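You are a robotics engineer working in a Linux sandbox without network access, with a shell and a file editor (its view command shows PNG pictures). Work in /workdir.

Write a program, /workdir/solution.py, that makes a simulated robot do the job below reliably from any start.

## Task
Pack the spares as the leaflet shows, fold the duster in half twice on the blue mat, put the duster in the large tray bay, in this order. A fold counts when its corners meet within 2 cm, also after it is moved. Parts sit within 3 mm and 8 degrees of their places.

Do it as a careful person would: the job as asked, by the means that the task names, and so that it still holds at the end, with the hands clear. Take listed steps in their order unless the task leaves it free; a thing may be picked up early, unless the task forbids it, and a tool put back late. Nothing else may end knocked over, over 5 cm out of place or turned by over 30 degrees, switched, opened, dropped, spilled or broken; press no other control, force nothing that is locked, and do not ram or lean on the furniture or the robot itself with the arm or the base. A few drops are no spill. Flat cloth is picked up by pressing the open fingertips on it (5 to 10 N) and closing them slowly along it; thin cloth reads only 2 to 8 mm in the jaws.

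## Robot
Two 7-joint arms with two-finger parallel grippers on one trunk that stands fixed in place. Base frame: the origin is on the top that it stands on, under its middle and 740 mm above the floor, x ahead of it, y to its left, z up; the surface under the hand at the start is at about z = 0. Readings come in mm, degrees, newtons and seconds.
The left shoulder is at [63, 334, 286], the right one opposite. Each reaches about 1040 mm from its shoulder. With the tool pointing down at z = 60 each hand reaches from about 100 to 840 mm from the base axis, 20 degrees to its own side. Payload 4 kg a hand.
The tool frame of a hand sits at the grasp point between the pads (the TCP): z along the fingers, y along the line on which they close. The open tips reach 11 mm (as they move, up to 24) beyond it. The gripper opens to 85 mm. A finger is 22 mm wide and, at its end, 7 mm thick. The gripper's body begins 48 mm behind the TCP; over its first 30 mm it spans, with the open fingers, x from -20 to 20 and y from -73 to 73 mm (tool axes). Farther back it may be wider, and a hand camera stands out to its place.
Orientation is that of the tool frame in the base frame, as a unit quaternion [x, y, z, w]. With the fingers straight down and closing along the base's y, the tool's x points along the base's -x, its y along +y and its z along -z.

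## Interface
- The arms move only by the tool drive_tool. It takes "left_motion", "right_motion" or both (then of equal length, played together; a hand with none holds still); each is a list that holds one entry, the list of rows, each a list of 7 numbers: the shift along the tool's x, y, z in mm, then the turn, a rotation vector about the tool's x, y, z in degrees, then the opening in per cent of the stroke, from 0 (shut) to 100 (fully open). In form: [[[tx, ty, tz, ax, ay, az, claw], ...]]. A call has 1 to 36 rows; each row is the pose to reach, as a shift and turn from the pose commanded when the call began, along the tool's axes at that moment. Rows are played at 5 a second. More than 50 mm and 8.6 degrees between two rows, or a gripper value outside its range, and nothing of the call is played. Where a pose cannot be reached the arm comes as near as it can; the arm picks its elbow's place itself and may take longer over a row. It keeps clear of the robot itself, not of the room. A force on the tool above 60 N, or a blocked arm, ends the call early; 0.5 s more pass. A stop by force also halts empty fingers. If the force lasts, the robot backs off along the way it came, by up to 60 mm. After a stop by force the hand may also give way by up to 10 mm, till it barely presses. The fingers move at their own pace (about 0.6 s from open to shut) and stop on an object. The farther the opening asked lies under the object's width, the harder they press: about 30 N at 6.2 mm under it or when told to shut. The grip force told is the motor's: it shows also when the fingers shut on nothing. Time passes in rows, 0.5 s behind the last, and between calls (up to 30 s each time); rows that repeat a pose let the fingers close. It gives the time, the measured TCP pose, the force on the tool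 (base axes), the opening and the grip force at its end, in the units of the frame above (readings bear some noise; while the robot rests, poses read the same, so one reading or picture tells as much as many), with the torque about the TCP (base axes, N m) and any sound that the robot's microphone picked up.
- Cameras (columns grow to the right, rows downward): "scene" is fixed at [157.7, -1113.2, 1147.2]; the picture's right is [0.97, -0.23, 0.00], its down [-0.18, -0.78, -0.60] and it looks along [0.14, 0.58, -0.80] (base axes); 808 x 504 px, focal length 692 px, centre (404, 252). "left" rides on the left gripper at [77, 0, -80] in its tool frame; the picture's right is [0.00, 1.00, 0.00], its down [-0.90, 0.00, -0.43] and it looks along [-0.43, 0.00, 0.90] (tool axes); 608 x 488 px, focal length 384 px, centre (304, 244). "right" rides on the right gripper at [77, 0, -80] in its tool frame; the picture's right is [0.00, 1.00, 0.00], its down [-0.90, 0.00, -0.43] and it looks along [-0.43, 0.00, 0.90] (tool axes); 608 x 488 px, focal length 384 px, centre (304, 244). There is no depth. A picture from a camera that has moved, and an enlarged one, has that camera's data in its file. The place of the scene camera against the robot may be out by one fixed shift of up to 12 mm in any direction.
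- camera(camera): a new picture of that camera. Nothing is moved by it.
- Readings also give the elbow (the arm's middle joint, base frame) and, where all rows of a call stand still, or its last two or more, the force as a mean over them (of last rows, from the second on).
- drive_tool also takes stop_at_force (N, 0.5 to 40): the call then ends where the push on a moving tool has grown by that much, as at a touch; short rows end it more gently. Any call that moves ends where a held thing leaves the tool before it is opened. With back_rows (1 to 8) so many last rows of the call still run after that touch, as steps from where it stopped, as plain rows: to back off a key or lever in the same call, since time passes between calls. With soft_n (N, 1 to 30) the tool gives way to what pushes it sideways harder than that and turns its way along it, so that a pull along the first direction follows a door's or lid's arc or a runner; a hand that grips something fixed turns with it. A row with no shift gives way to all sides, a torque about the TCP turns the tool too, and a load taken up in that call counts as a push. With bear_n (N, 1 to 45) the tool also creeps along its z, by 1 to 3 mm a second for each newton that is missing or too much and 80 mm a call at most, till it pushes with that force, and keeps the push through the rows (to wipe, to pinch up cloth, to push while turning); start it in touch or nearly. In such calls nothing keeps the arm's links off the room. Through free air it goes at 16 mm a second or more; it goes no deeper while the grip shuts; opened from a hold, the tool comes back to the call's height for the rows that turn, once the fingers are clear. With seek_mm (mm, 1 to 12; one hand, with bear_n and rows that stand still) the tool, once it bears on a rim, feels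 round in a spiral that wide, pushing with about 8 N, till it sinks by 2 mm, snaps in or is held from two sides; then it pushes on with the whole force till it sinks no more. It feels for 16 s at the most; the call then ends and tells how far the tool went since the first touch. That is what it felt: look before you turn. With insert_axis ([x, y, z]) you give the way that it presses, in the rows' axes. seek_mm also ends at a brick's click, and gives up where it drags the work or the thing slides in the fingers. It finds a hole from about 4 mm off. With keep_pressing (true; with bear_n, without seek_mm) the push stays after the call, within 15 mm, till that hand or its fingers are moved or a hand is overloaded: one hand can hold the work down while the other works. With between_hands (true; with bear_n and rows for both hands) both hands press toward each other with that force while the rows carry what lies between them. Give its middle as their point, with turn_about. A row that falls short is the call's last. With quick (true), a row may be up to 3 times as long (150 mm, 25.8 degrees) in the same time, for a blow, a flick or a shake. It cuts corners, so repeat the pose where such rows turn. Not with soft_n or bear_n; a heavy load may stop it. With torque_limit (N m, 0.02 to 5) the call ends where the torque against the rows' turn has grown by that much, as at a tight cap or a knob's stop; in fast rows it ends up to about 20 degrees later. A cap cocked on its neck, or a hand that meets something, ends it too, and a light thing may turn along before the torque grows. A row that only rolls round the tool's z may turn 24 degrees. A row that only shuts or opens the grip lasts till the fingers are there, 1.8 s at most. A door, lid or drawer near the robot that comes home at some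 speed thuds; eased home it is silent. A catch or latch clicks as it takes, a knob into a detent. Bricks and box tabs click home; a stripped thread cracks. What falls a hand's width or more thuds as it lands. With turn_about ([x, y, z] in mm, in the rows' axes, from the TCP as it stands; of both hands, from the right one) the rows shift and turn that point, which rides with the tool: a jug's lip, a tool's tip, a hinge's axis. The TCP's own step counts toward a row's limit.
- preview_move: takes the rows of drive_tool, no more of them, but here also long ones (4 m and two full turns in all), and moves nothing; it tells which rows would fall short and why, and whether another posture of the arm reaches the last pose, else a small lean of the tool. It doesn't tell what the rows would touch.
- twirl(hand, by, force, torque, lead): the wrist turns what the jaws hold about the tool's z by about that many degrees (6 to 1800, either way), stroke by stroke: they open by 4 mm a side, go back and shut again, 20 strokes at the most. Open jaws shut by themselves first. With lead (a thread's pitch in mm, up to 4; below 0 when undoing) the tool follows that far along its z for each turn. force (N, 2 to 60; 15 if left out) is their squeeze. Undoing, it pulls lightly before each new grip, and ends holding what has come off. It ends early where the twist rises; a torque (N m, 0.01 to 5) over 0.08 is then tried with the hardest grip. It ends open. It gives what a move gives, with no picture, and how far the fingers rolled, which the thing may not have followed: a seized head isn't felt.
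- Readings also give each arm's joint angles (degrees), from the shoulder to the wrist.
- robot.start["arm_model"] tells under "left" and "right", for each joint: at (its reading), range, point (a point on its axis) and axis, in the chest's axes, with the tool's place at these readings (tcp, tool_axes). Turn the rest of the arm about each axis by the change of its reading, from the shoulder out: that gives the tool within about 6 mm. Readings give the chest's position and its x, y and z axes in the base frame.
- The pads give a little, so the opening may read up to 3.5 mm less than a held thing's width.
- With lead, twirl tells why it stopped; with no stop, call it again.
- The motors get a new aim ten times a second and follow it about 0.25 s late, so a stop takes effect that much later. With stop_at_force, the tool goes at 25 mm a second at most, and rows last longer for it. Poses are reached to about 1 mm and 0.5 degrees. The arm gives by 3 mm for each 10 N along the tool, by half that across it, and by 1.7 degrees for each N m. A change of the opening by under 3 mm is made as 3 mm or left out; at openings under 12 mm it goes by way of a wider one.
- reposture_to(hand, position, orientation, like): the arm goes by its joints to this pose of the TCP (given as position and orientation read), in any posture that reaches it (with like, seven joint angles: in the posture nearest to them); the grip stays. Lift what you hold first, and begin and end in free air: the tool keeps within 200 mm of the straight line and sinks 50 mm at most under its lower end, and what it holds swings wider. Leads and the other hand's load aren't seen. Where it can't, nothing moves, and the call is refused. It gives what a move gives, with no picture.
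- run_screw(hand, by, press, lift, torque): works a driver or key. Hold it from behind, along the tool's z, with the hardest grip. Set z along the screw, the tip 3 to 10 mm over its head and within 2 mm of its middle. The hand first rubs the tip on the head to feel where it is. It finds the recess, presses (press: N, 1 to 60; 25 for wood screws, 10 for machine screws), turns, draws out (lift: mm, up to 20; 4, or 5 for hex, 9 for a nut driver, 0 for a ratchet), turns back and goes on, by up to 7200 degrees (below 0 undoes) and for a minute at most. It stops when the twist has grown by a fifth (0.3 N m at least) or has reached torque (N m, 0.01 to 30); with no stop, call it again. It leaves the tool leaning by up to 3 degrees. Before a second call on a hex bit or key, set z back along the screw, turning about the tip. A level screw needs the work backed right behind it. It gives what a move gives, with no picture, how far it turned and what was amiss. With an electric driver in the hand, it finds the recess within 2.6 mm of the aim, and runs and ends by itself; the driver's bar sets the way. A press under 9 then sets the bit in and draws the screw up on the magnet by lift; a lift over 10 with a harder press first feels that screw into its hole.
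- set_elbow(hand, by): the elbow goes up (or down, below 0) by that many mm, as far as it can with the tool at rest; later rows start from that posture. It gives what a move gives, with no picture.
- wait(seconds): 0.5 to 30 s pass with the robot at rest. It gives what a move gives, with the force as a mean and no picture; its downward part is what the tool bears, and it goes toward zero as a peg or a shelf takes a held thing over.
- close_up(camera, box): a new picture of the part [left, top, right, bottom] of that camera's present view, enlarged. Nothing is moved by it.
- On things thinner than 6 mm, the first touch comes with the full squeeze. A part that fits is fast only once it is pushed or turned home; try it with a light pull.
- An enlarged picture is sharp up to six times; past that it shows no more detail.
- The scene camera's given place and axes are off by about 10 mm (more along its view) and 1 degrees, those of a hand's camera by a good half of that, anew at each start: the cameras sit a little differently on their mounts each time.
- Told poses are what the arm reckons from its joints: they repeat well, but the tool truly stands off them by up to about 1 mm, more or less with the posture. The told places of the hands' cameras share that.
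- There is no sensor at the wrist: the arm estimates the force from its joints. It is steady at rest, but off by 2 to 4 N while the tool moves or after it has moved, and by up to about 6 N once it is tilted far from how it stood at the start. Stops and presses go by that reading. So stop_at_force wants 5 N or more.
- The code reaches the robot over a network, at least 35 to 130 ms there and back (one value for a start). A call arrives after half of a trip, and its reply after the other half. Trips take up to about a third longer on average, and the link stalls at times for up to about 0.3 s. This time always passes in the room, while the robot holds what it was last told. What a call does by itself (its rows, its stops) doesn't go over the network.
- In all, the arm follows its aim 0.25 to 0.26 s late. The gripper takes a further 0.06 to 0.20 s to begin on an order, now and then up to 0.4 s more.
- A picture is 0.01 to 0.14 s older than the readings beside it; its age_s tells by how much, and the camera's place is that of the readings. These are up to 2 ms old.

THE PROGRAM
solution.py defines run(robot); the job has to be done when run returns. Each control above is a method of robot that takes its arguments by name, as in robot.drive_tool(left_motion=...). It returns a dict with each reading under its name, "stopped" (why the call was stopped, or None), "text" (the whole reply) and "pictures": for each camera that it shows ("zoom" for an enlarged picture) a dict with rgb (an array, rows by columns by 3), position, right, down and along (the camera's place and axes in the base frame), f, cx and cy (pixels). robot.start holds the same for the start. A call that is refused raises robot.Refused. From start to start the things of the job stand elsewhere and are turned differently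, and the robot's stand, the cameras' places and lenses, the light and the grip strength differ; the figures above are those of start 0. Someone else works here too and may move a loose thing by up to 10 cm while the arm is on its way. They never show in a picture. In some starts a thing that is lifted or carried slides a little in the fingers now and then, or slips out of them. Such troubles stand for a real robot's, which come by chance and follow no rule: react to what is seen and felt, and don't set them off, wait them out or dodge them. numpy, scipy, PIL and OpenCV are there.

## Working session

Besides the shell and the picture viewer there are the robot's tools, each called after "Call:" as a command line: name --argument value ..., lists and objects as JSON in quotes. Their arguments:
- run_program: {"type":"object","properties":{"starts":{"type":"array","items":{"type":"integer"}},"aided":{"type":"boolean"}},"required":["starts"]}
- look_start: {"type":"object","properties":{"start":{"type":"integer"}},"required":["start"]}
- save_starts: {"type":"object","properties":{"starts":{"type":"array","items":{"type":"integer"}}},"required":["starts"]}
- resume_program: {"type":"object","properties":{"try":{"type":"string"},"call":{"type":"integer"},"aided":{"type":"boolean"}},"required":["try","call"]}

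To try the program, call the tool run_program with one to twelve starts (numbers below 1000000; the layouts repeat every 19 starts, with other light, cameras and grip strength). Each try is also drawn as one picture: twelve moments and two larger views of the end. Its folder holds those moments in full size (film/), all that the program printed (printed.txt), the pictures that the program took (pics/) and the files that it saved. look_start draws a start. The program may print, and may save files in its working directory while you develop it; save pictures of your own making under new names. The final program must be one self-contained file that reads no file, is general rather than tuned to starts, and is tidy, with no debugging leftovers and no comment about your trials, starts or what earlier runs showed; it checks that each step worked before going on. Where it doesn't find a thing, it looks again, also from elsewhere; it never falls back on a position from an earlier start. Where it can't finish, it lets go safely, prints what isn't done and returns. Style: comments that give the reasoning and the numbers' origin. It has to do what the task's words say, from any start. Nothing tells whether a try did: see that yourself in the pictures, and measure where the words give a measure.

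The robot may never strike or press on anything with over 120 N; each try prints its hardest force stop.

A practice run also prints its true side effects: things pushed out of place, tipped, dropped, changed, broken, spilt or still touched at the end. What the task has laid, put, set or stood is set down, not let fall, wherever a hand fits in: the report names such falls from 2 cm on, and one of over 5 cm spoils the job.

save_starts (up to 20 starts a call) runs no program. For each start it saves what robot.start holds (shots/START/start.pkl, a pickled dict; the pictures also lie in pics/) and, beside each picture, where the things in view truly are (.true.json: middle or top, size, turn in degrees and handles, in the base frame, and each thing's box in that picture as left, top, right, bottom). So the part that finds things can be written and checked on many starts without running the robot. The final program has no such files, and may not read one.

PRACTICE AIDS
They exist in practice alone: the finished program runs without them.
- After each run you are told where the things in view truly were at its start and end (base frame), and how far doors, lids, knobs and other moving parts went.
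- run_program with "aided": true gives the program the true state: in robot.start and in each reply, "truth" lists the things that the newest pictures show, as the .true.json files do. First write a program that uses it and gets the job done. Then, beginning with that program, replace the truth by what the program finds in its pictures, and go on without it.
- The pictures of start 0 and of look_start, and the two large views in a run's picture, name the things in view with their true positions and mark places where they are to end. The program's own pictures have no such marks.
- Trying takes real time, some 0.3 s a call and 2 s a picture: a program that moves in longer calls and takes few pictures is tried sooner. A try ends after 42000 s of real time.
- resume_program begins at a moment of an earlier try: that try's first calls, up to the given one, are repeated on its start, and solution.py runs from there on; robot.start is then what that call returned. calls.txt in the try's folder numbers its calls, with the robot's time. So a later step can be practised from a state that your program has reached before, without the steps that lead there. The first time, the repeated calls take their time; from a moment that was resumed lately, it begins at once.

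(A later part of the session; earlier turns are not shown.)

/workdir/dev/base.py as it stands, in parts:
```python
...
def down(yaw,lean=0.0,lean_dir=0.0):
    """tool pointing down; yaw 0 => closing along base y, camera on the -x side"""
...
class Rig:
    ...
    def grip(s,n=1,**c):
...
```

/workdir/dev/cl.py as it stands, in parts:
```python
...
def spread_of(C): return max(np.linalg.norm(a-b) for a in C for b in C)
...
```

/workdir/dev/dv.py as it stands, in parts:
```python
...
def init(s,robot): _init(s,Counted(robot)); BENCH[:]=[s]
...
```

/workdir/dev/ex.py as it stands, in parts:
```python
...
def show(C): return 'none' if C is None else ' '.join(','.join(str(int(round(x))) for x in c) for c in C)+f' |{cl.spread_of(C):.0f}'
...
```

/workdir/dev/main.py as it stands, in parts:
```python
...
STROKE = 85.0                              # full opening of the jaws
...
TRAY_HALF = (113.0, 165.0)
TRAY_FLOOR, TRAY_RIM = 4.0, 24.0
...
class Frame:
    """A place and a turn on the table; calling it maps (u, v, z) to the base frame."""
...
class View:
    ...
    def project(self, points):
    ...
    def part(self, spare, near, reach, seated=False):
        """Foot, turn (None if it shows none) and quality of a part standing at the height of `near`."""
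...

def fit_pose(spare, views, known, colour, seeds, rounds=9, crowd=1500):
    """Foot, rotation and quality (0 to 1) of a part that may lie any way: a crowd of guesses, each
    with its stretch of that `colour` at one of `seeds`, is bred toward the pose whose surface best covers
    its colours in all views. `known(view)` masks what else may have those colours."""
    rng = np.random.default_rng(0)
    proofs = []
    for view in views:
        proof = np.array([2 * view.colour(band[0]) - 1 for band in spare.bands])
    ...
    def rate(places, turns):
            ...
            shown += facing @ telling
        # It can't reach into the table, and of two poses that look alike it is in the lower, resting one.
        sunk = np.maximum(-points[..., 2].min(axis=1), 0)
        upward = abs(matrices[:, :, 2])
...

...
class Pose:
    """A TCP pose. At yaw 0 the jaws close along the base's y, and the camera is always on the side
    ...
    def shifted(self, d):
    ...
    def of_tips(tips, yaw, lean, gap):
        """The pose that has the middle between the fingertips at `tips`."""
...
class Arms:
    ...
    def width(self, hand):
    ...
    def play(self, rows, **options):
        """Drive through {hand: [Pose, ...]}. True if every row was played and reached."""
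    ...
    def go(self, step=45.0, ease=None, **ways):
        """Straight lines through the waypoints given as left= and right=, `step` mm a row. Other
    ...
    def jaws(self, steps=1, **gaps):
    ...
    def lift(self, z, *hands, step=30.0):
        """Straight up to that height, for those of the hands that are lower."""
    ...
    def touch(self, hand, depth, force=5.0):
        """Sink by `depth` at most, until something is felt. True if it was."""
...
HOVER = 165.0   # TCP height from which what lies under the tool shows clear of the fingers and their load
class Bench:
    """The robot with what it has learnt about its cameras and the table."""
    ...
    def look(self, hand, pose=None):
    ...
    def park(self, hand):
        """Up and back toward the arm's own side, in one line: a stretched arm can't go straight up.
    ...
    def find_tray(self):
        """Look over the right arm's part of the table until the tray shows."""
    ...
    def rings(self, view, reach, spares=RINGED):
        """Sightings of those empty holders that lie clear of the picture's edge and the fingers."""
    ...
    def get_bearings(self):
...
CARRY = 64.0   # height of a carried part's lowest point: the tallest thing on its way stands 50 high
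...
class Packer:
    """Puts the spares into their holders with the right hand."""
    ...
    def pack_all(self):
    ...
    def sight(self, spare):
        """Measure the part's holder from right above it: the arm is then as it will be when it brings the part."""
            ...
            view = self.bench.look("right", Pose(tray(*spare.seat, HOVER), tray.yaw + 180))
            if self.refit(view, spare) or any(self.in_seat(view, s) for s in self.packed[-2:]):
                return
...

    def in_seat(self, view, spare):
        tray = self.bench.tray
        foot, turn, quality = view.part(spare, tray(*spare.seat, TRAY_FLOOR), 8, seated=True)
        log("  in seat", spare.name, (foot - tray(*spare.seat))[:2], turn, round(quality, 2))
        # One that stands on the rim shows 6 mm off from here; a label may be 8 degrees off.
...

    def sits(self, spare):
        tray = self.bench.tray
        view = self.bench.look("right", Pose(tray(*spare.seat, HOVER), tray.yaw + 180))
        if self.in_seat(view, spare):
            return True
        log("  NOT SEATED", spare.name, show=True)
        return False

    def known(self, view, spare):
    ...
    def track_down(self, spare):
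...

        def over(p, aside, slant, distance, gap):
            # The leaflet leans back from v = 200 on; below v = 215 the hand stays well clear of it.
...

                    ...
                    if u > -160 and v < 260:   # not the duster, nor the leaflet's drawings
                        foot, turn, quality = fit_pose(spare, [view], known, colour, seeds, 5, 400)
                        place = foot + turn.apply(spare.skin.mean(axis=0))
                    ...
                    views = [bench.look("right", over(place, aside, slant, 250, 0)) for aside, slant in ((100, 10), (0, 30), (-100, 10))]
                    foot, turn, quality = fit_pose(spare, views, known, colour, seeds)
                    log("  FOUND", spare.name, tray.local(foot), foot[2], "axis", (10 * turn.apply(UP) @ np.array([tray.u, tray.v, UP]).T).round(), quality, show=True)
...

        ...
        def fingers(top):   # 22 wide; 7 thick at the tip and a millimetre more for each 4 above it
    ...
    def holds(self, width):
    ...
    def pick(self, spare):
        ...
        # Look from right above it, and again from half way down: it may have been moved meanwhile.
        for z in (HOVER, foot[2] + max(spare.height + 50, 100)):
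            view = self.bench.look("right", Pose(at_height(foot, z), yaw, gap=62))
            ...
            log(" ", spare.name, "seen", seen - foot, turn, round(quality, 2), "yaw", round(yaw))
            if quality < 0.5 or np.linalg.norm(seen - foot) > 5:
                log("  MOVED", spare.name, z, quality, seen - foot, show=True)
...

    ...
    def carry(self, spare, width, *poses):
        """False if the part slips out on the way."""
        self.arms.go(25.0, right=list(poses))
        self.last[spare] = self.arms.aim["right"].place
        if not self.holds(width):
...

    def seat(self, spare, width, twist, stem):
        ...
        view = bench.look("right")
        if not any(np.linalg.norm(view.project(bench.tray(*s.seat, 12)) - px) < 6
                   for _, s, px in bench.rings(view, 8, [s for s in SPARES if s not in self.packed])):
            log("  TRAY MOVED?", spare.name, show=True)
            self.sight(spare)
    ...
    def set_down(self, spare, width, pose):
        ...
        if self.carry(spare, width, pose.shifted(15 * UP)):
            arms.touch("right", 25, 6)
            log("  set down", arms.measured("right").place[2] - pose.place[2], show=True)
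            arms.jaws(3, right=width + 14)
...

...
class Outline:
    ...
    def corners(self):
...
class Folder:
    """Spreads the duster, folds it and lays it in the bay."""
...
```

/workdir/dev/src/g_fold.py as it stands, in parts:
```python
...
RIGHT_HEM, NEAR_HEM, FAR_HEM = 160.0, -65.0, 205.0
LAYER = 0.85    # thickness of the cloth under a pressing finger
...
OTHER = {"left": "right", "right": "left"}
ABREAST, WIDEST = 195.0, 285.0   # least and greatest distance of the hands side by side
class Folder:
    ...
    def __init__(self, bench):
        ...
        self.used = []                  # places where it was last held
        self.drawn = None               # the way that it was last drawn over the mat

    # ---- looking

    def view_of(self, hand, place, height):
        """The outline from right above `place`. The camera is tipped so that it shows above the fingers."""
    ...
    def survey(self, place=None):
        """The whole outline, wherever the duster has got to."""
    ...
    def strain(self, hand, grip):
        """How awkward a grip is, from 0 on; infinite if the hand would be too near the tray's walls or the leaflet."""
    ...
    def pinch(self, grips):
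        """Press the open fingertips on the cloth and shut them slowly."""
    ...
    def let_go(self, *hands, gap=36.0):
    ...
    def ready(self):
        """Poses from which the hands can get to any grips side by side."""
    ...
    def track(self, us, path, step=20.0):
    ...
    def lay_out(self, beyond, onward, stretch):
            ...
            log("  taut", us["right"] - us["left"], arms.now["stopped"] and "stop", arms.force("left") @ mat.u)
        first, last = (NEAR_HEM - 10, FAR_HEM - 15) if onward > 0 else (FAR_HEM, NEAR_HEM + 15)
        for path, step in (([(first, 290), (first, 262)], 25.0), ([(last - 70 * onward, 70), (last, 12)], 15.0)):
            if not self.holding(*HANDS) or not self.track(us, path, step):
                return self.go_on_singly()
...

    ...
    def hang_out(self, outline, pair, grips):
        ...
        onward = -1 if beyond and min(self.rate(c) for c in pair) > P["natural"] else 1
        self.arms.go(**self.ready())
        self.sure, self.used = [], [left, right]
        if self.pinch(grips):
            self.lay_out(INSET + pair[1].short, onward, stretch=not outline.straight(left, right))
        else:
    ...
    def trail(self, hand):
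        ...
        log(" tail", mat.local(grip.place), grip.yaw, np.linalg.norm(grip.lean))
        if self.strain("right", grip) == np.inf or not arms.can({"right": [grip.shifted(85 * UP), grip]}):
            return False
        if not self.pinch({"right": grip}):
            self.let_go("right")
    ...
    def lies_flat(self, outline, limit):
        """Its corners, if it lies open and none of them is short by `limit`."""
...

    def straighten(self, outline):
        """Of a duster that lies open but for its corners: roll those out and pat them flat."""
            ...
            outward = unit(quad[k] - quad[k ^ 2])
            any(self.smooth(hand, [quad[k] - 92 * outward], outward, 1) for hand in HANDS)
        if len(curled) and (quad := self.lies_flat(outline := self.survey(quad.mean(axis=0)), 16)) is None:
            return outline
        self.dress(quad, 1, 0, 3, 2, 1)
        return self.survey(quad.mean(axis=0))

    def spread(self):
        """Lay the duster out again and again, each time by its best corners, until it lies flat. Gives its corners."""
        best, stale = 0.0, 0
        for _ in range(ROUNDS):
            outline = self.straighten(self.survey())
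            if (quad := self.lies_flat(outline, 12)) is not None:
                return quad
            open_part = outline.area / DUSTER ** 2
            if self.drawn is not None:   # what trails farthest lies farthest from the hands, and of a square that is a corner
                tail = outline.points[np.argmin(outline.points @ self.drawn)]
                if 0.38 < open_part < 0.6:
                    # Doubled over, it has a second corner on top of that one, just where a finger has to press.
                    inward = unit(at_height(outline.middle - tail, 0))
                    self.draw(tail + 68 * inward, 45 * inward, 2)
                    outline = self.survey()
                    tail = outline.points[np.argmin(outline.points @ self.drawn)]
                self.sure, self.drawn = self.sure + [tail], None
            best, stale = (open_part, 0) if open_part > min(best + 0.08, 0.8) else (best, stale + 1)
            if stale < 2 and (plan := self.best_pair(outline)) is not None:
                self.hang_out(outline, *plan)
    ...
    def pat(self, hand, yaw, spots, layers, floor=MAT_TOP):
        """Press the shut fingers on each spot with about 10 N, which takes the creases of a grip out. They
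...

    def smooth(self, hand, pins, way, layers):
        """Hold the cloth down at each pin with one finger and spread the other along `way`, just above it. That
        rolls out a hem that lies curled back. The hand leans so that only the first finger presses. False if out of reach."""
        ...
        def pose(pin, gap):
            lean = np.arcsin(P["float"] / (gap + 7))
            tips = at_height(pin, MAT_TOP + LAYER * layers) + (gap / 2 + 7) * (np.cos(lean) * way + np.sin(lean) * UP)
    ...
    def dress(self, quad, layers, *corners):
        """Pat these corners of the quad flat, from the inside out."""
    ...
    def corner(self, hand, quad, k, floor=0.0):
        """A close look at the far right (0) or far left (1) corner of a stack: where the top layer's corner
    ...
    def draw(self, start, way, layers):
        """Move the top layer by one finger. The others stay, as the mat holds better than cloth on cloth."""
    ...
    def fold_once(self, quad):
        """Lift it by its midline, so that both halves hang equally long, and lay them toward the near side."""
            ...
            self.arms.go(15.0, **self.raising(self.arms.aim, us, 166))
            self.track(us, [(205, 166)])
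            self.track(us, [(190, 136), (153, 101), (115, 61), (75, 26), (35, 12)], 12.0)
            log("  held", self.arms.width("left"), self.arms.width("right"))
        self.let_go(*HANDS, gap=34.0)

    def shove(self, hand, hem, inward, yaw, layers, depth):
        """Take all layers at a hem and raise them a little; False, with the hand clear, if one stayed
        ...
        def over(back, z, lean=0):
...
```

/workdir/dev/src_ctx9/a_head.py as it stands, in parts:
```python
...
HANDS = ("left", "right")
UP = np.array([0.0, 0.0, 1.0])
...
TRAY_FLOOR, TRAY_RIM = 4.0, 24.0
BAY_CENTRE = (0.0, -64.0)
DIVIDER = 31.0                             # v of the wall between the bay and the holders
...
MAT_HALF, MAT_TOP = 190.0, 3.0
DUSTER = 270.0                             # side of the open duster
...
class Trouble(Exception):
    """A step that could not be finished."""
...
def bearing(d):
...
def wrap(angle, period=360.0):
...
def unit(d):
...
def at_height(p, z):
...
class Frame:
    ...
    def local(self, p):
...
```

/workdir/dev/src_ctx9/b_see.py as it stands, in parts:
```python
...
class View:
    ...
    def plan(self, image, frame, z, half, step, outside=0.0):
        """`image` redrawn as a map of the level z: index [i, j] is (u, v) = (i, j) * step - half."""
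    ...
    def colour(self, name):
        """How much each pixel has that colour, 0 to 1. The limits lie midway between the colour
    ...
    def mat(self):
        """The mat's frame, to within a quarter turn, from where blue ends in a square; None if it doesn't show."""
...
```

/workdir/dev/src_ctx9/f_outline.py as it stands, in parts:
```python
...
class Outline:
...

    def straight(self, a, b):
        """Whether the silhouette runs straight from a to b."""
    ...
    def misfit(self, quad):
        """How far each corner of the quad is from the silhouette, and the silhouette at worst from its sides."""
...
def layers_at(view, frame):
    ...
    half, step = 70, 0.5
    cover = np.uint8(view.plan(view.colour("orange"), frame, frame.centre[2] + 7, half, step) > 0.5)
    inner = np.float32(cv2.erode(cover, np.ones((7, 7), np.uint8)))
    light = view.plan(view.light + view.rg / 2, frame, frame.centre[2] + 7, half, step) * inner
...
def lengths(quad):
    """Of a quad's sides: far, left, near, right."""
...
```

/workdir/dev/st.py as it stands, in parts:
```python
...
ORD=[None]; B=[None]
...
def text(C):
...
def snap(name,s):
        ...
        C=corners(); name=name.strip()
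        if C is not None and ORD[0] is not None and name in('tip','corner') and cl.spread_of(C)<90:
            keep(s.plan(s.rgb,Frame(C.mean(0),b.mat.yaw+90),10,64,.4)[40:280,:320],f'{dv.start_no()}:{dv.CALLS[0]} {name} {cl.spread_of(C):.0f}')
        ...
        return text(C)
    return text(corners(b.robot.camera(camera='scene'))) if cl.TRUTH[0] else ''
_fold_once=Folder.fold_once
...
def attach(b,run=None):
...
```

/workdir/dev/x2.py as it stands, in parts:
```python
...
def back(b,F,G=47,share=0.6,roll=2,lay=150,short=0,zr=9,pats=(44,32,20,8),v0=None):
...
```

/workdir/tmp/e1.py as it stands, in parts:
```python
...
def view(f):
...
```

View /workdir/tmp/m.png

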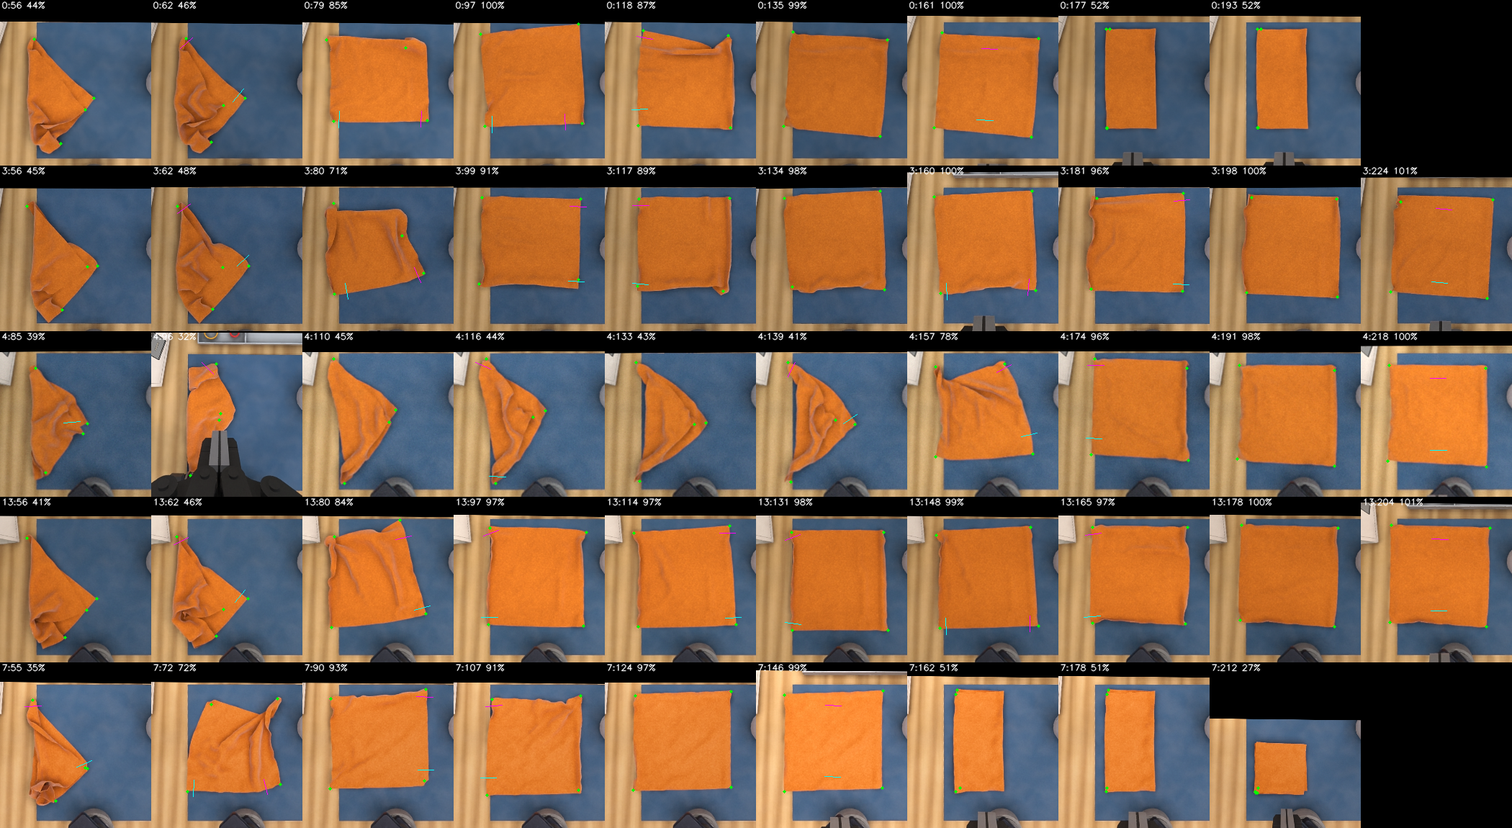

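```bash
cd /workdir; cp -r dev/src dev/src_ctx11; python3 - <<'E'
import re
p='dev/src/g_fold.py'; s=open(p).read()
def rep(a,b,n=1):
    global s
    assert s.count(a)>=1,a
    s=s.replace(a,b,n)
# landing with a sliding hem
rep('''        first, last = (NEAR_HEM - 10, FAR_HEM - 15) if onward > 0 else (FAR_HEM, NEAR_HEM + 15)
        for path, step in (([(first, 290), (first, 262)], 25.0), ([(last - 70 * onward, 70), (last, 12)], 15.0)):
''','''        first, last = (NEAR_HEM - 20, FAR_HEM - 15) if onward > 0 else (FAR_HEM, NEAR_HEM + 15)
        # Some 245 mm hang below the fingers. The hem must slide as it lands, or it may tuck under; for that
        # the hands have to be about 50 mm ahead by the time that 15 mm are down.
        landing = [(first + 55 * onward, 232), (first + 100 * onward, 195), (last - 70 * onward, 70), (last, 12)]
        for path, step in (([(first, 290), (first, 258)], 25.0), (landing, 15.0)):
''')
rep('''        self.drawn = None               # the way that it was last drawn over the mat
''','''        self.drawn = None               # the way that it was last drawn over the mat
        self.eared = 0                  # how often it has lain open but for a corner that would not roll out
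''')
rep('''        self.arms.go(**self.ready())
        self.sure, self.used = [], [left, right]
''','''        if self.eared % 3 == 2:   # that corner must be tucked under: turn the duster over, so that it comes on top
            onward = 1 if beyond else -1
        self.arms.go(**self.ready())
        self.sure, self.used = [], [left, right]
''')
rep('''        if self.strain("right", grip) == np.inf or not arms.can({"right": [grip.shifted(85 * UP), grip]}):
            return False
''','''        if np.hypot(*(grip.place - end)[:2]) < ABREAST - 20 or self.strain("right", grip) == np.inf or not arms.can(
                {"right": [grip.shifted(85 * UP), grip]}):
            return False
''')
rep('''            any(self.smooth(hand, [quad[k] - 92 * outward], outward, 1) for hand in HANDS)
        if len(curled) and (quad := self.lies_flat(outline := self.survey(quad.mean(axis=0)), 16)) is None:
            return outline
''','''            any(self.smooth(hand, [quad[k] - 92 * outward], outward, 1, 3.0 if self.eared else 5.0) for hand in HANDS)
        if len(curled) and (quad := self.lies_flat(outline := self.survey(quad.mean(axis=0)), self.allowance() + 1)) is None:
            self.eared += 1
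            return outline
''')
rep('''    def straighten(self, outline):''','''    def allowance(self):
        """A dog-ear makes a corner 13 mm short or more. The smallest is put up with if nothing gets it out."""
        return 12 if self.eared < 4 else 19

    def straighten(self, outline):''')
rep('''        best, stale = 0.0, 0
        for _ in range(ROUNDS):
            outline = self.straighten(self.survey())
            if (quad := self.lies_flat(outline, 12)) is not None:
''','''        best, stale, self.eared, self.sure, self.used, self.drawn = 0.0, 0, 0, [], [], None
        for _ in range(ROUNDS):
            outline = self.straighten(self.survey())
            if (quad := self.lies_flat(outline, self.allowance())) is not None:
''')
rep('''                tail = outline.points[np.argmin(outline.points @ self.drawn)]
                if 0.38 < open_part < 0.6:
                    # Doubled over, it has a second corner on top of that one, just where a finger has to press.
                    inward = unit(at_height(outline.middle - tail, 0))
                    self.draw(tail + 68 * inward, 45 * inward, 2)
                    outline = self.survey()
                    tail = outline.points[np.argmin(outline.points @ self.drawn)]
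                self.sure, self.drawn = self.sure + [tail], None
            best, stale = (open_part, 0) if open_part > min(best + 0.08, 0.8) else (best, stale + 1)
            if stale < 2 and''','''                outline = self.part_tails(outline) if 0.33 < open_part < 0.6 else outline
                self.sure, self.drawn = self.sure + [outline.farthest(-self.drawn)], None
            best, stale = (open_part, 0) if open_part > min(best + 0.08, 0.8) else (best, stale + 1)
            if stale < 2 and''')
rep('''    def spread(self):''','''    def part_tails(self, outline):
        """Doubled over, it trails two corners, one on the other, just where a finger has to press. Draw the
        upper one back; or, if that turns out to be the longer one, farther out. Gives the new outline."""
        tail = outline.farthest(-self.drawn)
        inward = unit(at_height(outline.middle - tail, 0))
        self.draw(tail + 68 * inward, 45 * inward, 2)
        outline = self.survey()
        if ((shorter := outline.farthest(-self.drawn)) - tail) @ inward > 12:
            self.draw(shorter + 35 * inward, -75 * inward, 2)
            outline = self.survey()
        return outline

    def spread(self):''')
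rep("def smooth(self, hand, pins, way, layers):","def smooth(self, hand, pins, way, layers, above=5.0):")
rep('np.arcsin(P["float"] / (gap + 7))','np.arcsin(above / (gap + 7))')
rep("spread the other along `way`, just above it.","spread the other along `way`, just `above` it.")
rep('''            self.track(us, [(205, 166)])
            self.track(us, [(190, 136), (153, 101), (115, 61), (75, 26), (35, 12)], 12.0)
''','''            self.track(us, [(205, 166)])
            self.track(us, [(200, 126), (162, 104), (120, 68), (75, 28), (35, 12)], 12.0)
''')
s=s[:s.index('    def shove(self')]+'''    def shove(self, hand, hem, inward, yaw, layers, depth, drift=0.0):
        """Take all layers at an edge. A pinch would gather only the top one. Here one finger stands on the cloth,
        `depth` from the edge, and the other on the mat, and that one shoves the edge up to the first. The hand
        rolls as it shuts, so that both stay down on their two levels. Meanwhile the first finger takes the top
        layer inward by `drift`. Gives the depth of the hold; 0, with the hand clear, if a layer was missed."""
        arms, step = self.arms, LAYER * layers
        level, force, beyond = SHOVES[layers]

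        def poses(depth, wide, drift):
            return [Pose.of_tips(at_height(hem, MAT_TOP + step / 2) + (depth + drift * (1 - gap / wide) - max(gap, 8) / 2) * inward,
                                 135 + wrap(yaw - 135), np.degrees(step / (max(gap, level) + 7)) * inward, gap) for gap in closing(wide)]
        rows = poses(depth, depth + beyond, drift)
        self.bench.park(OTHER[hand])
        if not arms.can({hand: [rows[0].shifted(60 * UP), rows[0], rows[-1]]}):
            log("  no shove")
            return 0
        arms.go(**{hand: rows[0].shifted(60 * UP)})
        arms.go(15.0, **{hand: rows[0].shifted(14 * UP)})
        arms.touch(hand, 23)
        sunk, depth = (arms.aim[hand].place - rows[0].place)[2] * UP, depth + drift
        for more in (9, 7, 0):
            arms.play({hand: [pose.shifted(sunk) for pose in rows]}, bear_n=force)
            arms.go(3.0, **{hand: [arms.aim[hand].but(gap=0.0).shifted(4 * UP)] * 3})
            log("  shoved", depth, sunk[2], arms.width(hand), snap=1)
            # Jaws that stay wider than the doubled layers are propped open by a kink and grip only that.
            # A little more cloth between them tips it over.
            if arms.width(hand) < 2 * step + 2.2 or not more:
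                break
            depth += more
            rows = poses(depth, more + 14, 0.0)
            arms.go(3.0, **{hand: [rows[0].shifted(sunk + 4 * UP), rows[0].shifted(sunk)]})
        if arms.width(hand) > 1.35 * step:
            return depth
        self.let_go(hand)
        return 0

    def fold_twice(self, outline, quad, shift):
        """Turn the right end over onto the left one like a page. The top layer lies `shift` to the right of the
        bottom one. False if it wasn't got hold of."""
        arms = self.arms
        start, end = (0.66 * far + 0.34 * near for far, near in ((quad[0], quad[3]), (quad[1], quad[2])))
        along, across = unit(end - start), unit(quad[1] - quad[2])
        start = outline.edge(start, along)
        # The outer layer's way round the fold is 11 mm longer. That is shared out between both ends if the top
        # layer lies 5 mm to the left; and shutting jaws draw it 6 mm to the right.
        if not (depth := self.shove("left", start, along, bearing(along) + 90, 2, P["depth"], np.clip(shift + P["drift"], 0, 16))):
            return False
        held, hinge = arms.aim["left"].but(gap=0.0), at_height((start + end) / 2, 0)
        radius = (end - start) @ along / 2 - depth + 8
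        # The fingers lean over with the page, so that the hem flops outward when they open.
        arms.go(12.0, left=[held.shifted(3 * along + 11 * UP)] + [
            Pose.of_tips(hinge - radius * np.cos(np.pi * t) * along + (8 + 10 * t + 70 * np.sin(np.pi * t)) * UP,
                         held.yaw, -40 * t * along, 0.0) for t in np.linspace(0, 1, 9)[1:]])
        log("  held", arms.width("left"), snap=1)
        arms.jaws(2, left=24.0)
        out = arms.aim["left"].but(lean=-20 * along)
        arms.go(6.0, left=[out.shifted(50 * along + 2 * UP), out.shifted(55 * along + 60 * UP)])
        log("  turned", snap=1)
        self.smooth("left", [quad[1] - 88 * along - v * across for v in (55, 16, 105)], along, 4)
        self.pat("left", held.yaw, [quad[1] - u * along - v * across for u in (20, 4) for v in (67, 47, 27, 7)], 4)
        return True

    def knead(self, corner, along, across):
        """The grip leaves the top hem standing up. Arch it the other way between the pressed fingers, and back."""
        arms, yaw = self.arms, 150 + wrap(bearing(along) - 60, 180)

        def pose(gap, z):
            return Pose.of_tips(at_height(corner, MAT_TOP + 4 * LAYER + z) - 11 * across + (62 - gap / 2) * along, yaw, 0 * UP, gap)
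        gaps = [54, *range(54, 16, -4), 16]
        arms.go(left=pose(54, 60))
        arms.go(8.0, left=[pose(54, z) for z in (16, 6, 1, -2)])
        arms.play({"left": [pose(gap, -2) for gap in gaps + gaps[::-1]] + [pose(54, 6), pose(54, 40)]})
        arms.lift(110, "left")

    def match_corners(self, quad, goal):
        """Draw the turned half until its corner lies on `goal`."""
        along, across = unit(quad[0] - quad[1]), unit(quad[1] - quad[2])
        for _ in range(3):
            top = self.corner("left", quad, 1)[0]
            if not 6 < np.linalg.norm((goal - top)[:2]) < 45:
                break
            self.draw(top + 22 * along - 16 * across, at_height(goal - top, 0), 4)
        if P["knead"]:
            self.knead(top, along, across)

    def measure(self, hand, place, height, length):
        """Outline and corners of the folded duster; no corners unless it is half its width by this length."""
        self.bench.park(OTHER[hand])
        outline = self.view_of(hand, place, height)
        if not outline.area:
            return outline, None
        quad = outline.quad(self.mat.yaw)
        log(" measure", lengths(quad), *outline.misfit(quad), outline.whole, snap=1)
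        return outline, quad if np.all(abs(lengths(quad) - (length, DUSTER / 2 + 3) * 2) < 18) else None

    def apart(self, hand, place):
        """How far the corners of the twice folded duster are from meeting, as far as they show."""
        quad = self.measure(hand, place, 330, DUSTER / 2 + 3)[1]
        if quad is None:
            return np.inf
        top, other = self.corner(hand, quad, 1)
        log(" APART", hand, np.linalg.norm(top - other), np.linalg.norm((top - quad[1])[:2]), snap=1)
        return np.linalg.norm(top - other)

    def fold(self):
        """Spread it and fold it twice. Gives how far its corners are from meeting."""
        self.fold_once(self.spread())
        middle = self.mat(30, 85)
        if (quad := self.measure("left", middle, 500, DUSTER)[1]) is None:
            return np.inf
        self.dress(quad, 2, 0, 1)
        (right, right_under), (left, left_under) = (self.corner("left", quad, k) for k in (0, 1))
        along = unit(quad[0] - quad[1])
        shift = (right - right_under + left - left_under) @ along   # the bottom layer shows at one end only
        log(" shift", shift)
        if max(np.linalg.norm(right - right_under), np.linalg.norm(left - left_under)) > 18:
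            return np.inf
        for _ in range(3):
            outline, quad = self.measure("left", middle, 500, DUSTER)
            if quad is None:
                break
            if self.fold_twice(outline, quad, shift):
                self.match_corners(quad, left - shift * along)
                return self.apart("left", (quad[1] + quad[2]) / 2 + DUSTER / 4 * along)
        return np.inf

    # ---- putting away

    def stow(self):
        """Take it by the second fold and draw it over the mat and the tray's rim into the bay. It never
        hangs free, for then its layers would slide apart. False if it wasn't got hold of."""
        arms, tray = self.arms, self.bench.tray
        for depth in (26, 33, 40):
            outline, quad = self.measure("left", self.mat(-30, 85), 330, DUSTER / 2 + 3)
            if quad is None:
                return False
            ahead = unit(quad[0] + quad[3] - quad[1] - quad[2])
            edge = outline.edge((quad[0] + quad[3]) / 2, -ahead)
            if depth := self.shove("right", edge, -ahead, bearing(ahead) + 90, 4, depth):
                break
        else:
            return False

        def pose(place, z, way, lean=25):   # the fingers point back to the cloth that trails from them
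            return Pose.of_tips(at_height(place, z), 135 + wrap(bearing(way) - 45), -lean * way, 0.0)
        start, gate = edge - (depth - 4) * ahead, tray(-150, -45)
        way = unit(at_height(gate - start - 25 * ahead, 0))
        arms.go(10.0, right=[pose(start + 3 * ahead, 14, ahead, 15), pose(start + 25 * ahead, 24, unit(ahead + way))])
        arms.go(15.0, right=[pose(start + 25 * ahead + 50 * way, 24, way), pose(gate - 30 * way, 30, way), pose(gate, 46, unit(way + tray.u))])
        log("  gate", arms.width("right"), snap=1)
        # 22 mm over the rim, which keeps the drooping ends of the fold clear of it.
        arms.go(12.0, right=[pose(tray(u, v), z, tray.u, lean) for u, v, z, lean in
                             ((-100, -60, 46, 25), (-40, -64, 38, 25), (20, -64, 24, 25), (78, -64, 14, 20))])
        log("  in", arms.width("right"), snap=1)
        arms.jaws(3, right=24.0)
        arms.go(10.0, right=arms.aim["right"].shifted(8 * tray.u + 10 * UP))
        arms.lift(120, "right")
        return True

    def in_bay(self):
        """Whether all of it lies within the bay's walls."""
        tray = self.bench.tray
        outline = self.view_of("right", tray(*BAY_CENTRE), 330)
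        return outline.area > 0 and np.all(abs(tray.local(outline.points) - BAY_CENTRE) < BAY_HALF)

    def fold_and_stow(self):
        """Begin again from the open duster until it lies in the bay with its corners together."""
        for limit in LIMITS:
            if self.fold() < limit and self.stow() and self.in_bay() and self.apart("right", self.bench.tray(*BAY_CENTRE)) < limit + 2:
                return
            log(" REDO", round(self.arms.now["time_s"]))
        raise Trouble("the duster's corners could not be brought together")


def closing(wide):
    """Openings for a slow pinch. Under 12 mm each step would go by way of a wider one, so the last stretch is one step."""
    return [wide, wide, wide, *np.arange(wide - 4, 12.5, -4), 0, 0, 0]


ROUNDS = 14
LIMITS = (16, 25)
SHOVES = {2: (45, 12, 8), 4: (14, 8, 12)}
P = dict(bias=0, natural=0.6, depth=54, drift=10, knead=True)
'''
open(p,'w').write(s)

p='dev/src/f_outline.py'; s=open(p).read()
rep('''    def straight(self, a, b):''','''    def farthest(self, way):
        return self.points[np.argmax(self.points @ way)]

    def straight(self, a, b):''')
rep('''    cover = np.uint8(view.plan(view.colour("orange"), frame, frame.centre[2] + 7, half, step) > 0.5)
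''','''    blobs, _ = ndimage.label(view.plan(view.colour("orange"), frame, frame.centre[2] + 7, half, step) > 0.5)
    cover = np.uint8(blobs == np.bincount(blobs.ravel(), blobs.ravel() > 0).argmax())   # not the amber spares beside it
''')
open(p,'w').write(s)
p='dev/src/a_head.py'; s=open(p).read()
rep('BAY_CENTRE = (0.0, -64.0)','BAY_CENTRE, BAY_HALF = (0.0, -66.0), (110.0, 96.0)')
open(p,'w').write(s)
E
grep -n "BAY_CENTRE" dev/src/*.py | cut -c1-140; sed -n 1,12p dev/lg.sh; grep -n "def part" -A34 dev/src/b_see.py
```

```text
dev/src/a_head.py:24:BAY_CENTRE, BAY_HALF = (0.0, -66.0), (110.0, 96.0)
dev/src/e_pack.py:109:        shapes = [(BAY_CENTRE, (94, 28), (TRAY_FLOOR,))]
dev/src/g_fold.py:66:        clear = u < 188 and v < (220 if u > -20 else 300) or hand == "right" and np.all(abs(in_tray - BAY_CENTRE) < (72
dev/src/g_fold.py:582:        outline = self.view_of("right", tray(*BAY_CENTRE), 330)
dev/src/g_fold.py:583:        return outline.area > 0 and np.all(abs(tray.local(outline.points) - BAY_CENTRE) < BAY_HALF)
dev/src/g_fold.py:588:            if self.fold() < limit and self.stow() and self.in_bay() and self.apart("right", self.bench.tray(*BAY_CENT
#!/bin/bash
# lg.sh glob regex : matching log lines of each run on one line
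for r in /workdir/runs/$1; do echo "== ${r##*/}"; grep -E "$2" $r/log.txt | sed "s/  */ /g; s/[(),']//g; s/\[ /[/g; s/ \]/]/g; s/\. / /g; s/\.\]/]/g" | cut -c1-${3:-200} | tr '\n' ' '; echo; done
147:    def part(self, spare, near, reach, seated=False):
148-        """Foot, turn (None if it shows none) and quality of a part standing at the height of `near`."""
149-        floor = near[2]
150-        band = floor + np.array((spare.height,) * 2 if spare.boxy else spare.band)
151-        likeness = self.colour("white" if spare.boxy else spare.colour)
152-        # Cap, tip or label cover a part of the colour: (width, heights) of what to leave out.
153-        cover = {"amber": (18, (47, 62)), "blue": (27, (32,)), "black": (1, (34,)), "plain": (12, (32,))}
154-        width, heights = cover.get(spare.colour, (9, (31, 38)))
155-
156-        def fit(centre, yaw, reach):
157-            def shape(paint, c):
158-                inside = paint(self.outline(c, spare.size, band, yaw))
159-                free = paint(self.outline(c, (width, width), np.array(heights) + floor))
160-                if seated:   # the holder has the part's colour, so leave it out too
161-                    outer = np.array(spare.size) + 2 * (spare.play + RING_WALL + 1)
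162-                    free |= paint(self.outline(c, outer, (floor, RING_TOP), yaw)) & (1 - inside)
163-                return inside, free
164-            return self.match(likeness, shape, centre, band.mean(), reach)
165-
166-        if spare.boxy:
167-            # Its sides are white too, but lie in half shade: keep what is nearly as light as the top.
168-            plan = self.plan(np.where(likeness > 0.5, self.light, 0).astype(np.float32), Frame(near, 0), band[1], 20, 1)
169-            top = np.percentile(plan[plan > 0], 85) if (plan > 0).any() else 0.0
170-            likeness = likeness * soft(self.light - top + 0.09, 0.08)
171-            yaw = self.grain(likeness, near, band[1], 24 + min(reach, 6))
172-            centre, _ = fit(near, yaw, reach)
173-            yaw = self.grain(likeness, centre, band[1], 24)
174-            centre, quality = fit(centre, yaw, 2)
175-        else:
176-            centre, quality = fit(near, 0.0, reach)
177-            yaw = self.grain(soft(0.3 - self.bg, 0.4), centre, band[1], 16) if spare.colour == "blue" else None
178-        return at_height(centre, floor), yaw, quality
179-
180-    def printed(self, centre):
181-        """Whether the white face with this centre bears letters."""
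```

```bash
cd /workdir; python3 - <<'E'
def rep(a,b,n=1):
    global s
    assert s.count(a)>=1,a
    s=s.replace(a,b,n)
p='dev/src/a_head.py'; s=open(p).read()
rep('(0.0, -66.0), (110.0, 96.0)','(0.0, -64.0), (110.0, 95.0)'); open(p,'w').write(s)
p='dev/src/b_see.py'; s=open(p).read()
rep('def fit_pose(spare, views, known, colour, seeds, rounds=9','def fit_pose(spare, views, known, colour, seeds, floor, rounds=9')
rep("It can't reach into the table, and","It can't reach into the floor under it, and")
rep('np.maximum(-points[..., 2].min(axis=1), 0)','np.maximum(floor - points[..., 2].min(axis=1), 0)'); open(p,'w').write(s)
p='dev/src/e_pack.py'; s=open(p).read()
rep('fit_pose(spare, [view], known, colour, seeds, 5, 400)','fit_pose(spare, [view], known, colour, seeds, floor(seeds.mean(axis=0)), 5, 400)')
rep('fit_pose(spare, views, known, colour, seeds)','fit_pose(spare, views, known, colour, seeds, floor(place))')
rep('''        def over(p, aside,''','''        def floor(p):
            return TRAY_FLOOR * np.all(abs(tray.local(p)) < TRAY_HALF)

        def over(p, aside,''')
rep('''        self.survey()
        for spare in SPARES:
            # A part that fell upside down among the holders needs five rounds.
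            if not any(self.pack(spare, attempt) for attempt in range(12)):
                raise Trouble(f"the {spare.name} could not be packed")
            self.packed.append(spare)

    def pack(self, spare, attempt):
        self.sight(spare)
        if spare not in self.loose:
            if attempt and self.sits(spare):
''','''        self.survey()
        for _ in range(3):
            for spare in (s for s in SPARES if s not in self.packed):
                # A part that fell upside down among the holders needs five rounds.
                if not any(self.pack(spare) for _ in range(12)):
                    raise Trouble(f"the {spare.name} could not be packed")
                self.packed.append(spare)
            if not (wrong := self.misplaced()):
                return
            self.packed = [s for s in SPARES if s not in wrong]
        raise Trouble(f"the {wrong[0].name} does not stay in its holder")

    def pack(self, spare):
        self.sight(spare)
        if spare not in self.loose:
            if self.sits(spare):
''')
rep('''    def in_seat(self, view, spare):
        tray = self.bench.tray
        foot, turn, quality = view.part(spare, tray(*spare.seat, TRAY_FLOOR), 8, seated=True)
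''','''    def at_seat(self, spare, view=None):
        """Foot, turn and quality of the part by its holder; by default as seen from right above."""
        tray = self.bench.tray
        view = view or self.bench.look("right", Pose(tray(*spare.seat, HOVER), tray.yaw + 180))
        return view.part(spare, tray(*spare.seat, TRAY_FLOOR), 8, seated=True)

    def in_seat(self, spare, foot, turn, quality):
        tray = self.bench.tray
''')
rep('''    def sits(self, spare):
        tray = self.bench.tray
        view = self.bench.look("right", Pose(tray(*spare.seat, HOVER), tray.yaw + 180))
        if self.in_seat(view, spare):
            return True
        log("  NOT SEATED", spare.name, show=True)
        return False
''','''    def sits(self, spare, view=None):
        return self.in_seat(spare, *self.at_seat(spare, view))

    def misplaced(self):
        """The parts that don't sit in their holders. With no holder empty, most of the parts tell where the tray is."""
        bench = self.bench
        for _ in range(2):
            bench.arms.lift(HOVER, "right")
            fits = {s: self.at_seat(s) for s in SPARES}
            feet = {s: foot for s, (foot, _, quality) in fits.items() if quality > 0.45}
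            if len(feet) > len(SPARES) / 2:
                yaw = bench.tray.yaw + np.median([wrap(bearing(feet[a] - feet[b]) - bearing(bench.tray(*a.seat) - bench.tray(*b.seat)))
                                                  for a in feet for b in feet if a.seat[0] > b.seat[0]])
                bench.tray = Frame(np.median([foot - Frame((0, 0), yaw)(*s.seat) for s, foot in feet.items()], axis=0), yaw)
                break
            bench.find_tray()
        wrong = [s for s in SPARES if not self.in_seat(s, *fits[s])]
        log(" MISPLACED", [s.name for s in wrong])
        return wrong
''')
rep("any(self.in_seat(view, s) for s in self.packed[-2:])","any(self.sits(s, view) for s in self.packed[-2:])")
rep('''        for z in (HOVER, foot[2] + max(spare.height + 50, 100)):''','''        for z, slack in ((HOVER, 8), (foot[2] + max(spare.height + 50, 100), 5)):''')
rep("np.linalg.norm(seen - foot) > 5:","np.linalg.norm(seen - foot) > slack:")
rep('''        self.arms.go(25.0, right=list(poses))
        self.last''','''        if not self.arms.go(25.0, right=list(poses)) and self.holds(width):
            log("  CARRY STOPPED", self.arms.now["stopped"], show=True)
            self.arms.lift(max(pose.place[2] for pose in poses), "right")
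            self.arms.go(15.0, right=list(poses[-2:]))
        self.last''')
rep('''        if not any(np.linalg.norm(view.project(bench.tray(*s.seat, 12)) - px) < 6
                   for _, s, px in bench.rings(view, 8, [s for s in SPARES if s not in self.packed])):
''','''        rings = bench.rings(view, 8, [s for s in SPARES if s not in self.packed])
        if not any(np.linalg.norm(view.project(bench.tray(*s.seat, 12)) - px) < 6 for _, s, px in rings) and not any(
                self.sits(s, view) for s in self.packed[-3:]):
''')
rep('''            arms.touch("right", 25, 6)
            log("  set down"''','''            arms.touch("right", arms.aim["right"].place[2] - pose.place[2] + 14, 6)
            log("  set down"''')
open(p,'w').write(s)
p='dev/src/g_fold.py'; s=open(p).read()
a=s.index('    def fold_and_stow'); b=s.index('def closing')
s=s[:a].rstrip()+'\n\n\n'+s[b:]
open(p,'w').write(s)
open('dev/src/z_run.py','w').write('''

# --------------------------------------------------------------------------- the job

def log(*words, show=False, snap=0):
    pass


def fold_and_stow(bench, packer):
    """Begin again from the open duster until it lies in the bay with its corners together."""
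    folder = Folder(bench)
    for limit in LIMITS:
        if folder.fold() < limit:
            if packer and not packer.sits(SPARES[-1]):
                packer.misplaced()   # finds the tray anew
            if folder.stow() and folder.in_bay() and folder.apart("right", bench.tray(*BAY_CENTRE)) < limit + 2:
                return
        log(" REDO", round(bench.arms.now["time_s"]))
    raise Trouble("the duster does not lie in the bay with its corners together")


def clear_hands(bench):
    """Set down whatever a hand still holds, and take both out of the way."""
    arms = bench.arms
    for hand in HANDS:
        if arms.width(hand) > 1.0 and arms.now[hand + "_grip_force"] > 6:
            arms.touch(hand, max(arms.aim[hand].place[2] - 30, 1), 6)
            arms.jaws(3, **{hand: min(arms.width(hand) + 20, STROKE)})
        arms.lift(HOVER, hand)
    for hand in HANDS:
        bench.park(hand)


def run(robot):
    bench = Bench(robot)
    packer = Packer(bench)
    undone = "the spares are not packed, and the duster is not folded or put away"
    try:
        bench.get_bearings()
        packer.pack_all()
        undone = "the duster is not folded and put away"
        fold_and_stow(bench, packer)
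        undone = "the spares are not all in place"
        if wrong := packer.misplaced():
            raise Trouble(f"the {wrong[0].name} has left its holder")
        print("Done: the spares are packed, and the folded duster lies in the bay.")
    except (Trouble, robot.Refused) as trouble:
        print(f"Not done: {undone} ({trouble}).")
    clear_hands(bench)
''')
E
bash dev/build.sh; python3 - <<'E'
p='/workdir/dev/st.py'; s=open(p).read()
s=s.replace('''        if C is not None and ORD[0] is not None and name in('tip','corner') and cl.spread_of(C)<90:''','''        if C is not None and ORD[0] is not None and name in('tip','corner') and cl.spread_of(C)<60:''')
s=s.replace("    return text(corners(b.robot.camera(camera='scene'))) if cl.TRUTH[0] else ''","    if name.strip() in('measure','APART'): return text(corners())\n    return text(corners(b.robot.camera(camera='scene'))) if cl.TRUTH[0] else ''")
s+='''
def whole(robot,pack=True,**p):
    """the real program, with logging"""
    main.P.update(p); init=main.Bench.__init__
    def hook(s,r): init(s,r); attach(s)
    main.Bench.__init__=hook
    if pack: return main.run(robot)
    b=Bench(robot); b.get_bearings()
    try: main.fold_and_stow(b,None); print('done')
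    except Trouble as t: print(t)
'''
open(p,'w').write(s)
E
cat > solution.py <<'E'
import sys; sys.path.insert(0,'/workdir/dev')
from st import whole
def run(robot):
    whole(robot)
E
python3 -m pyflakes dev/main.py 2>/dev/null | head; python3 -c "
import sys; sys.path.insert(0,'dev'); import st"; grep -n "grip_force" dev/src/*.py | head -3
```

```text
dev/src/e_pack.py:217:        return self.arms.now["right_grip_force"] > 6 and width - 6 < self.arms.width("right") < width + 4
dev/src/e_pack.py:241:            log("  gripped", arms.width("right"), arms.now["right_grip_force"], arms.measured("right").place - grip.place)
dev/src/e_pack.py:379:        log("  width", arms.width("right"), arms.now["right_grip_force"], show=True)
```

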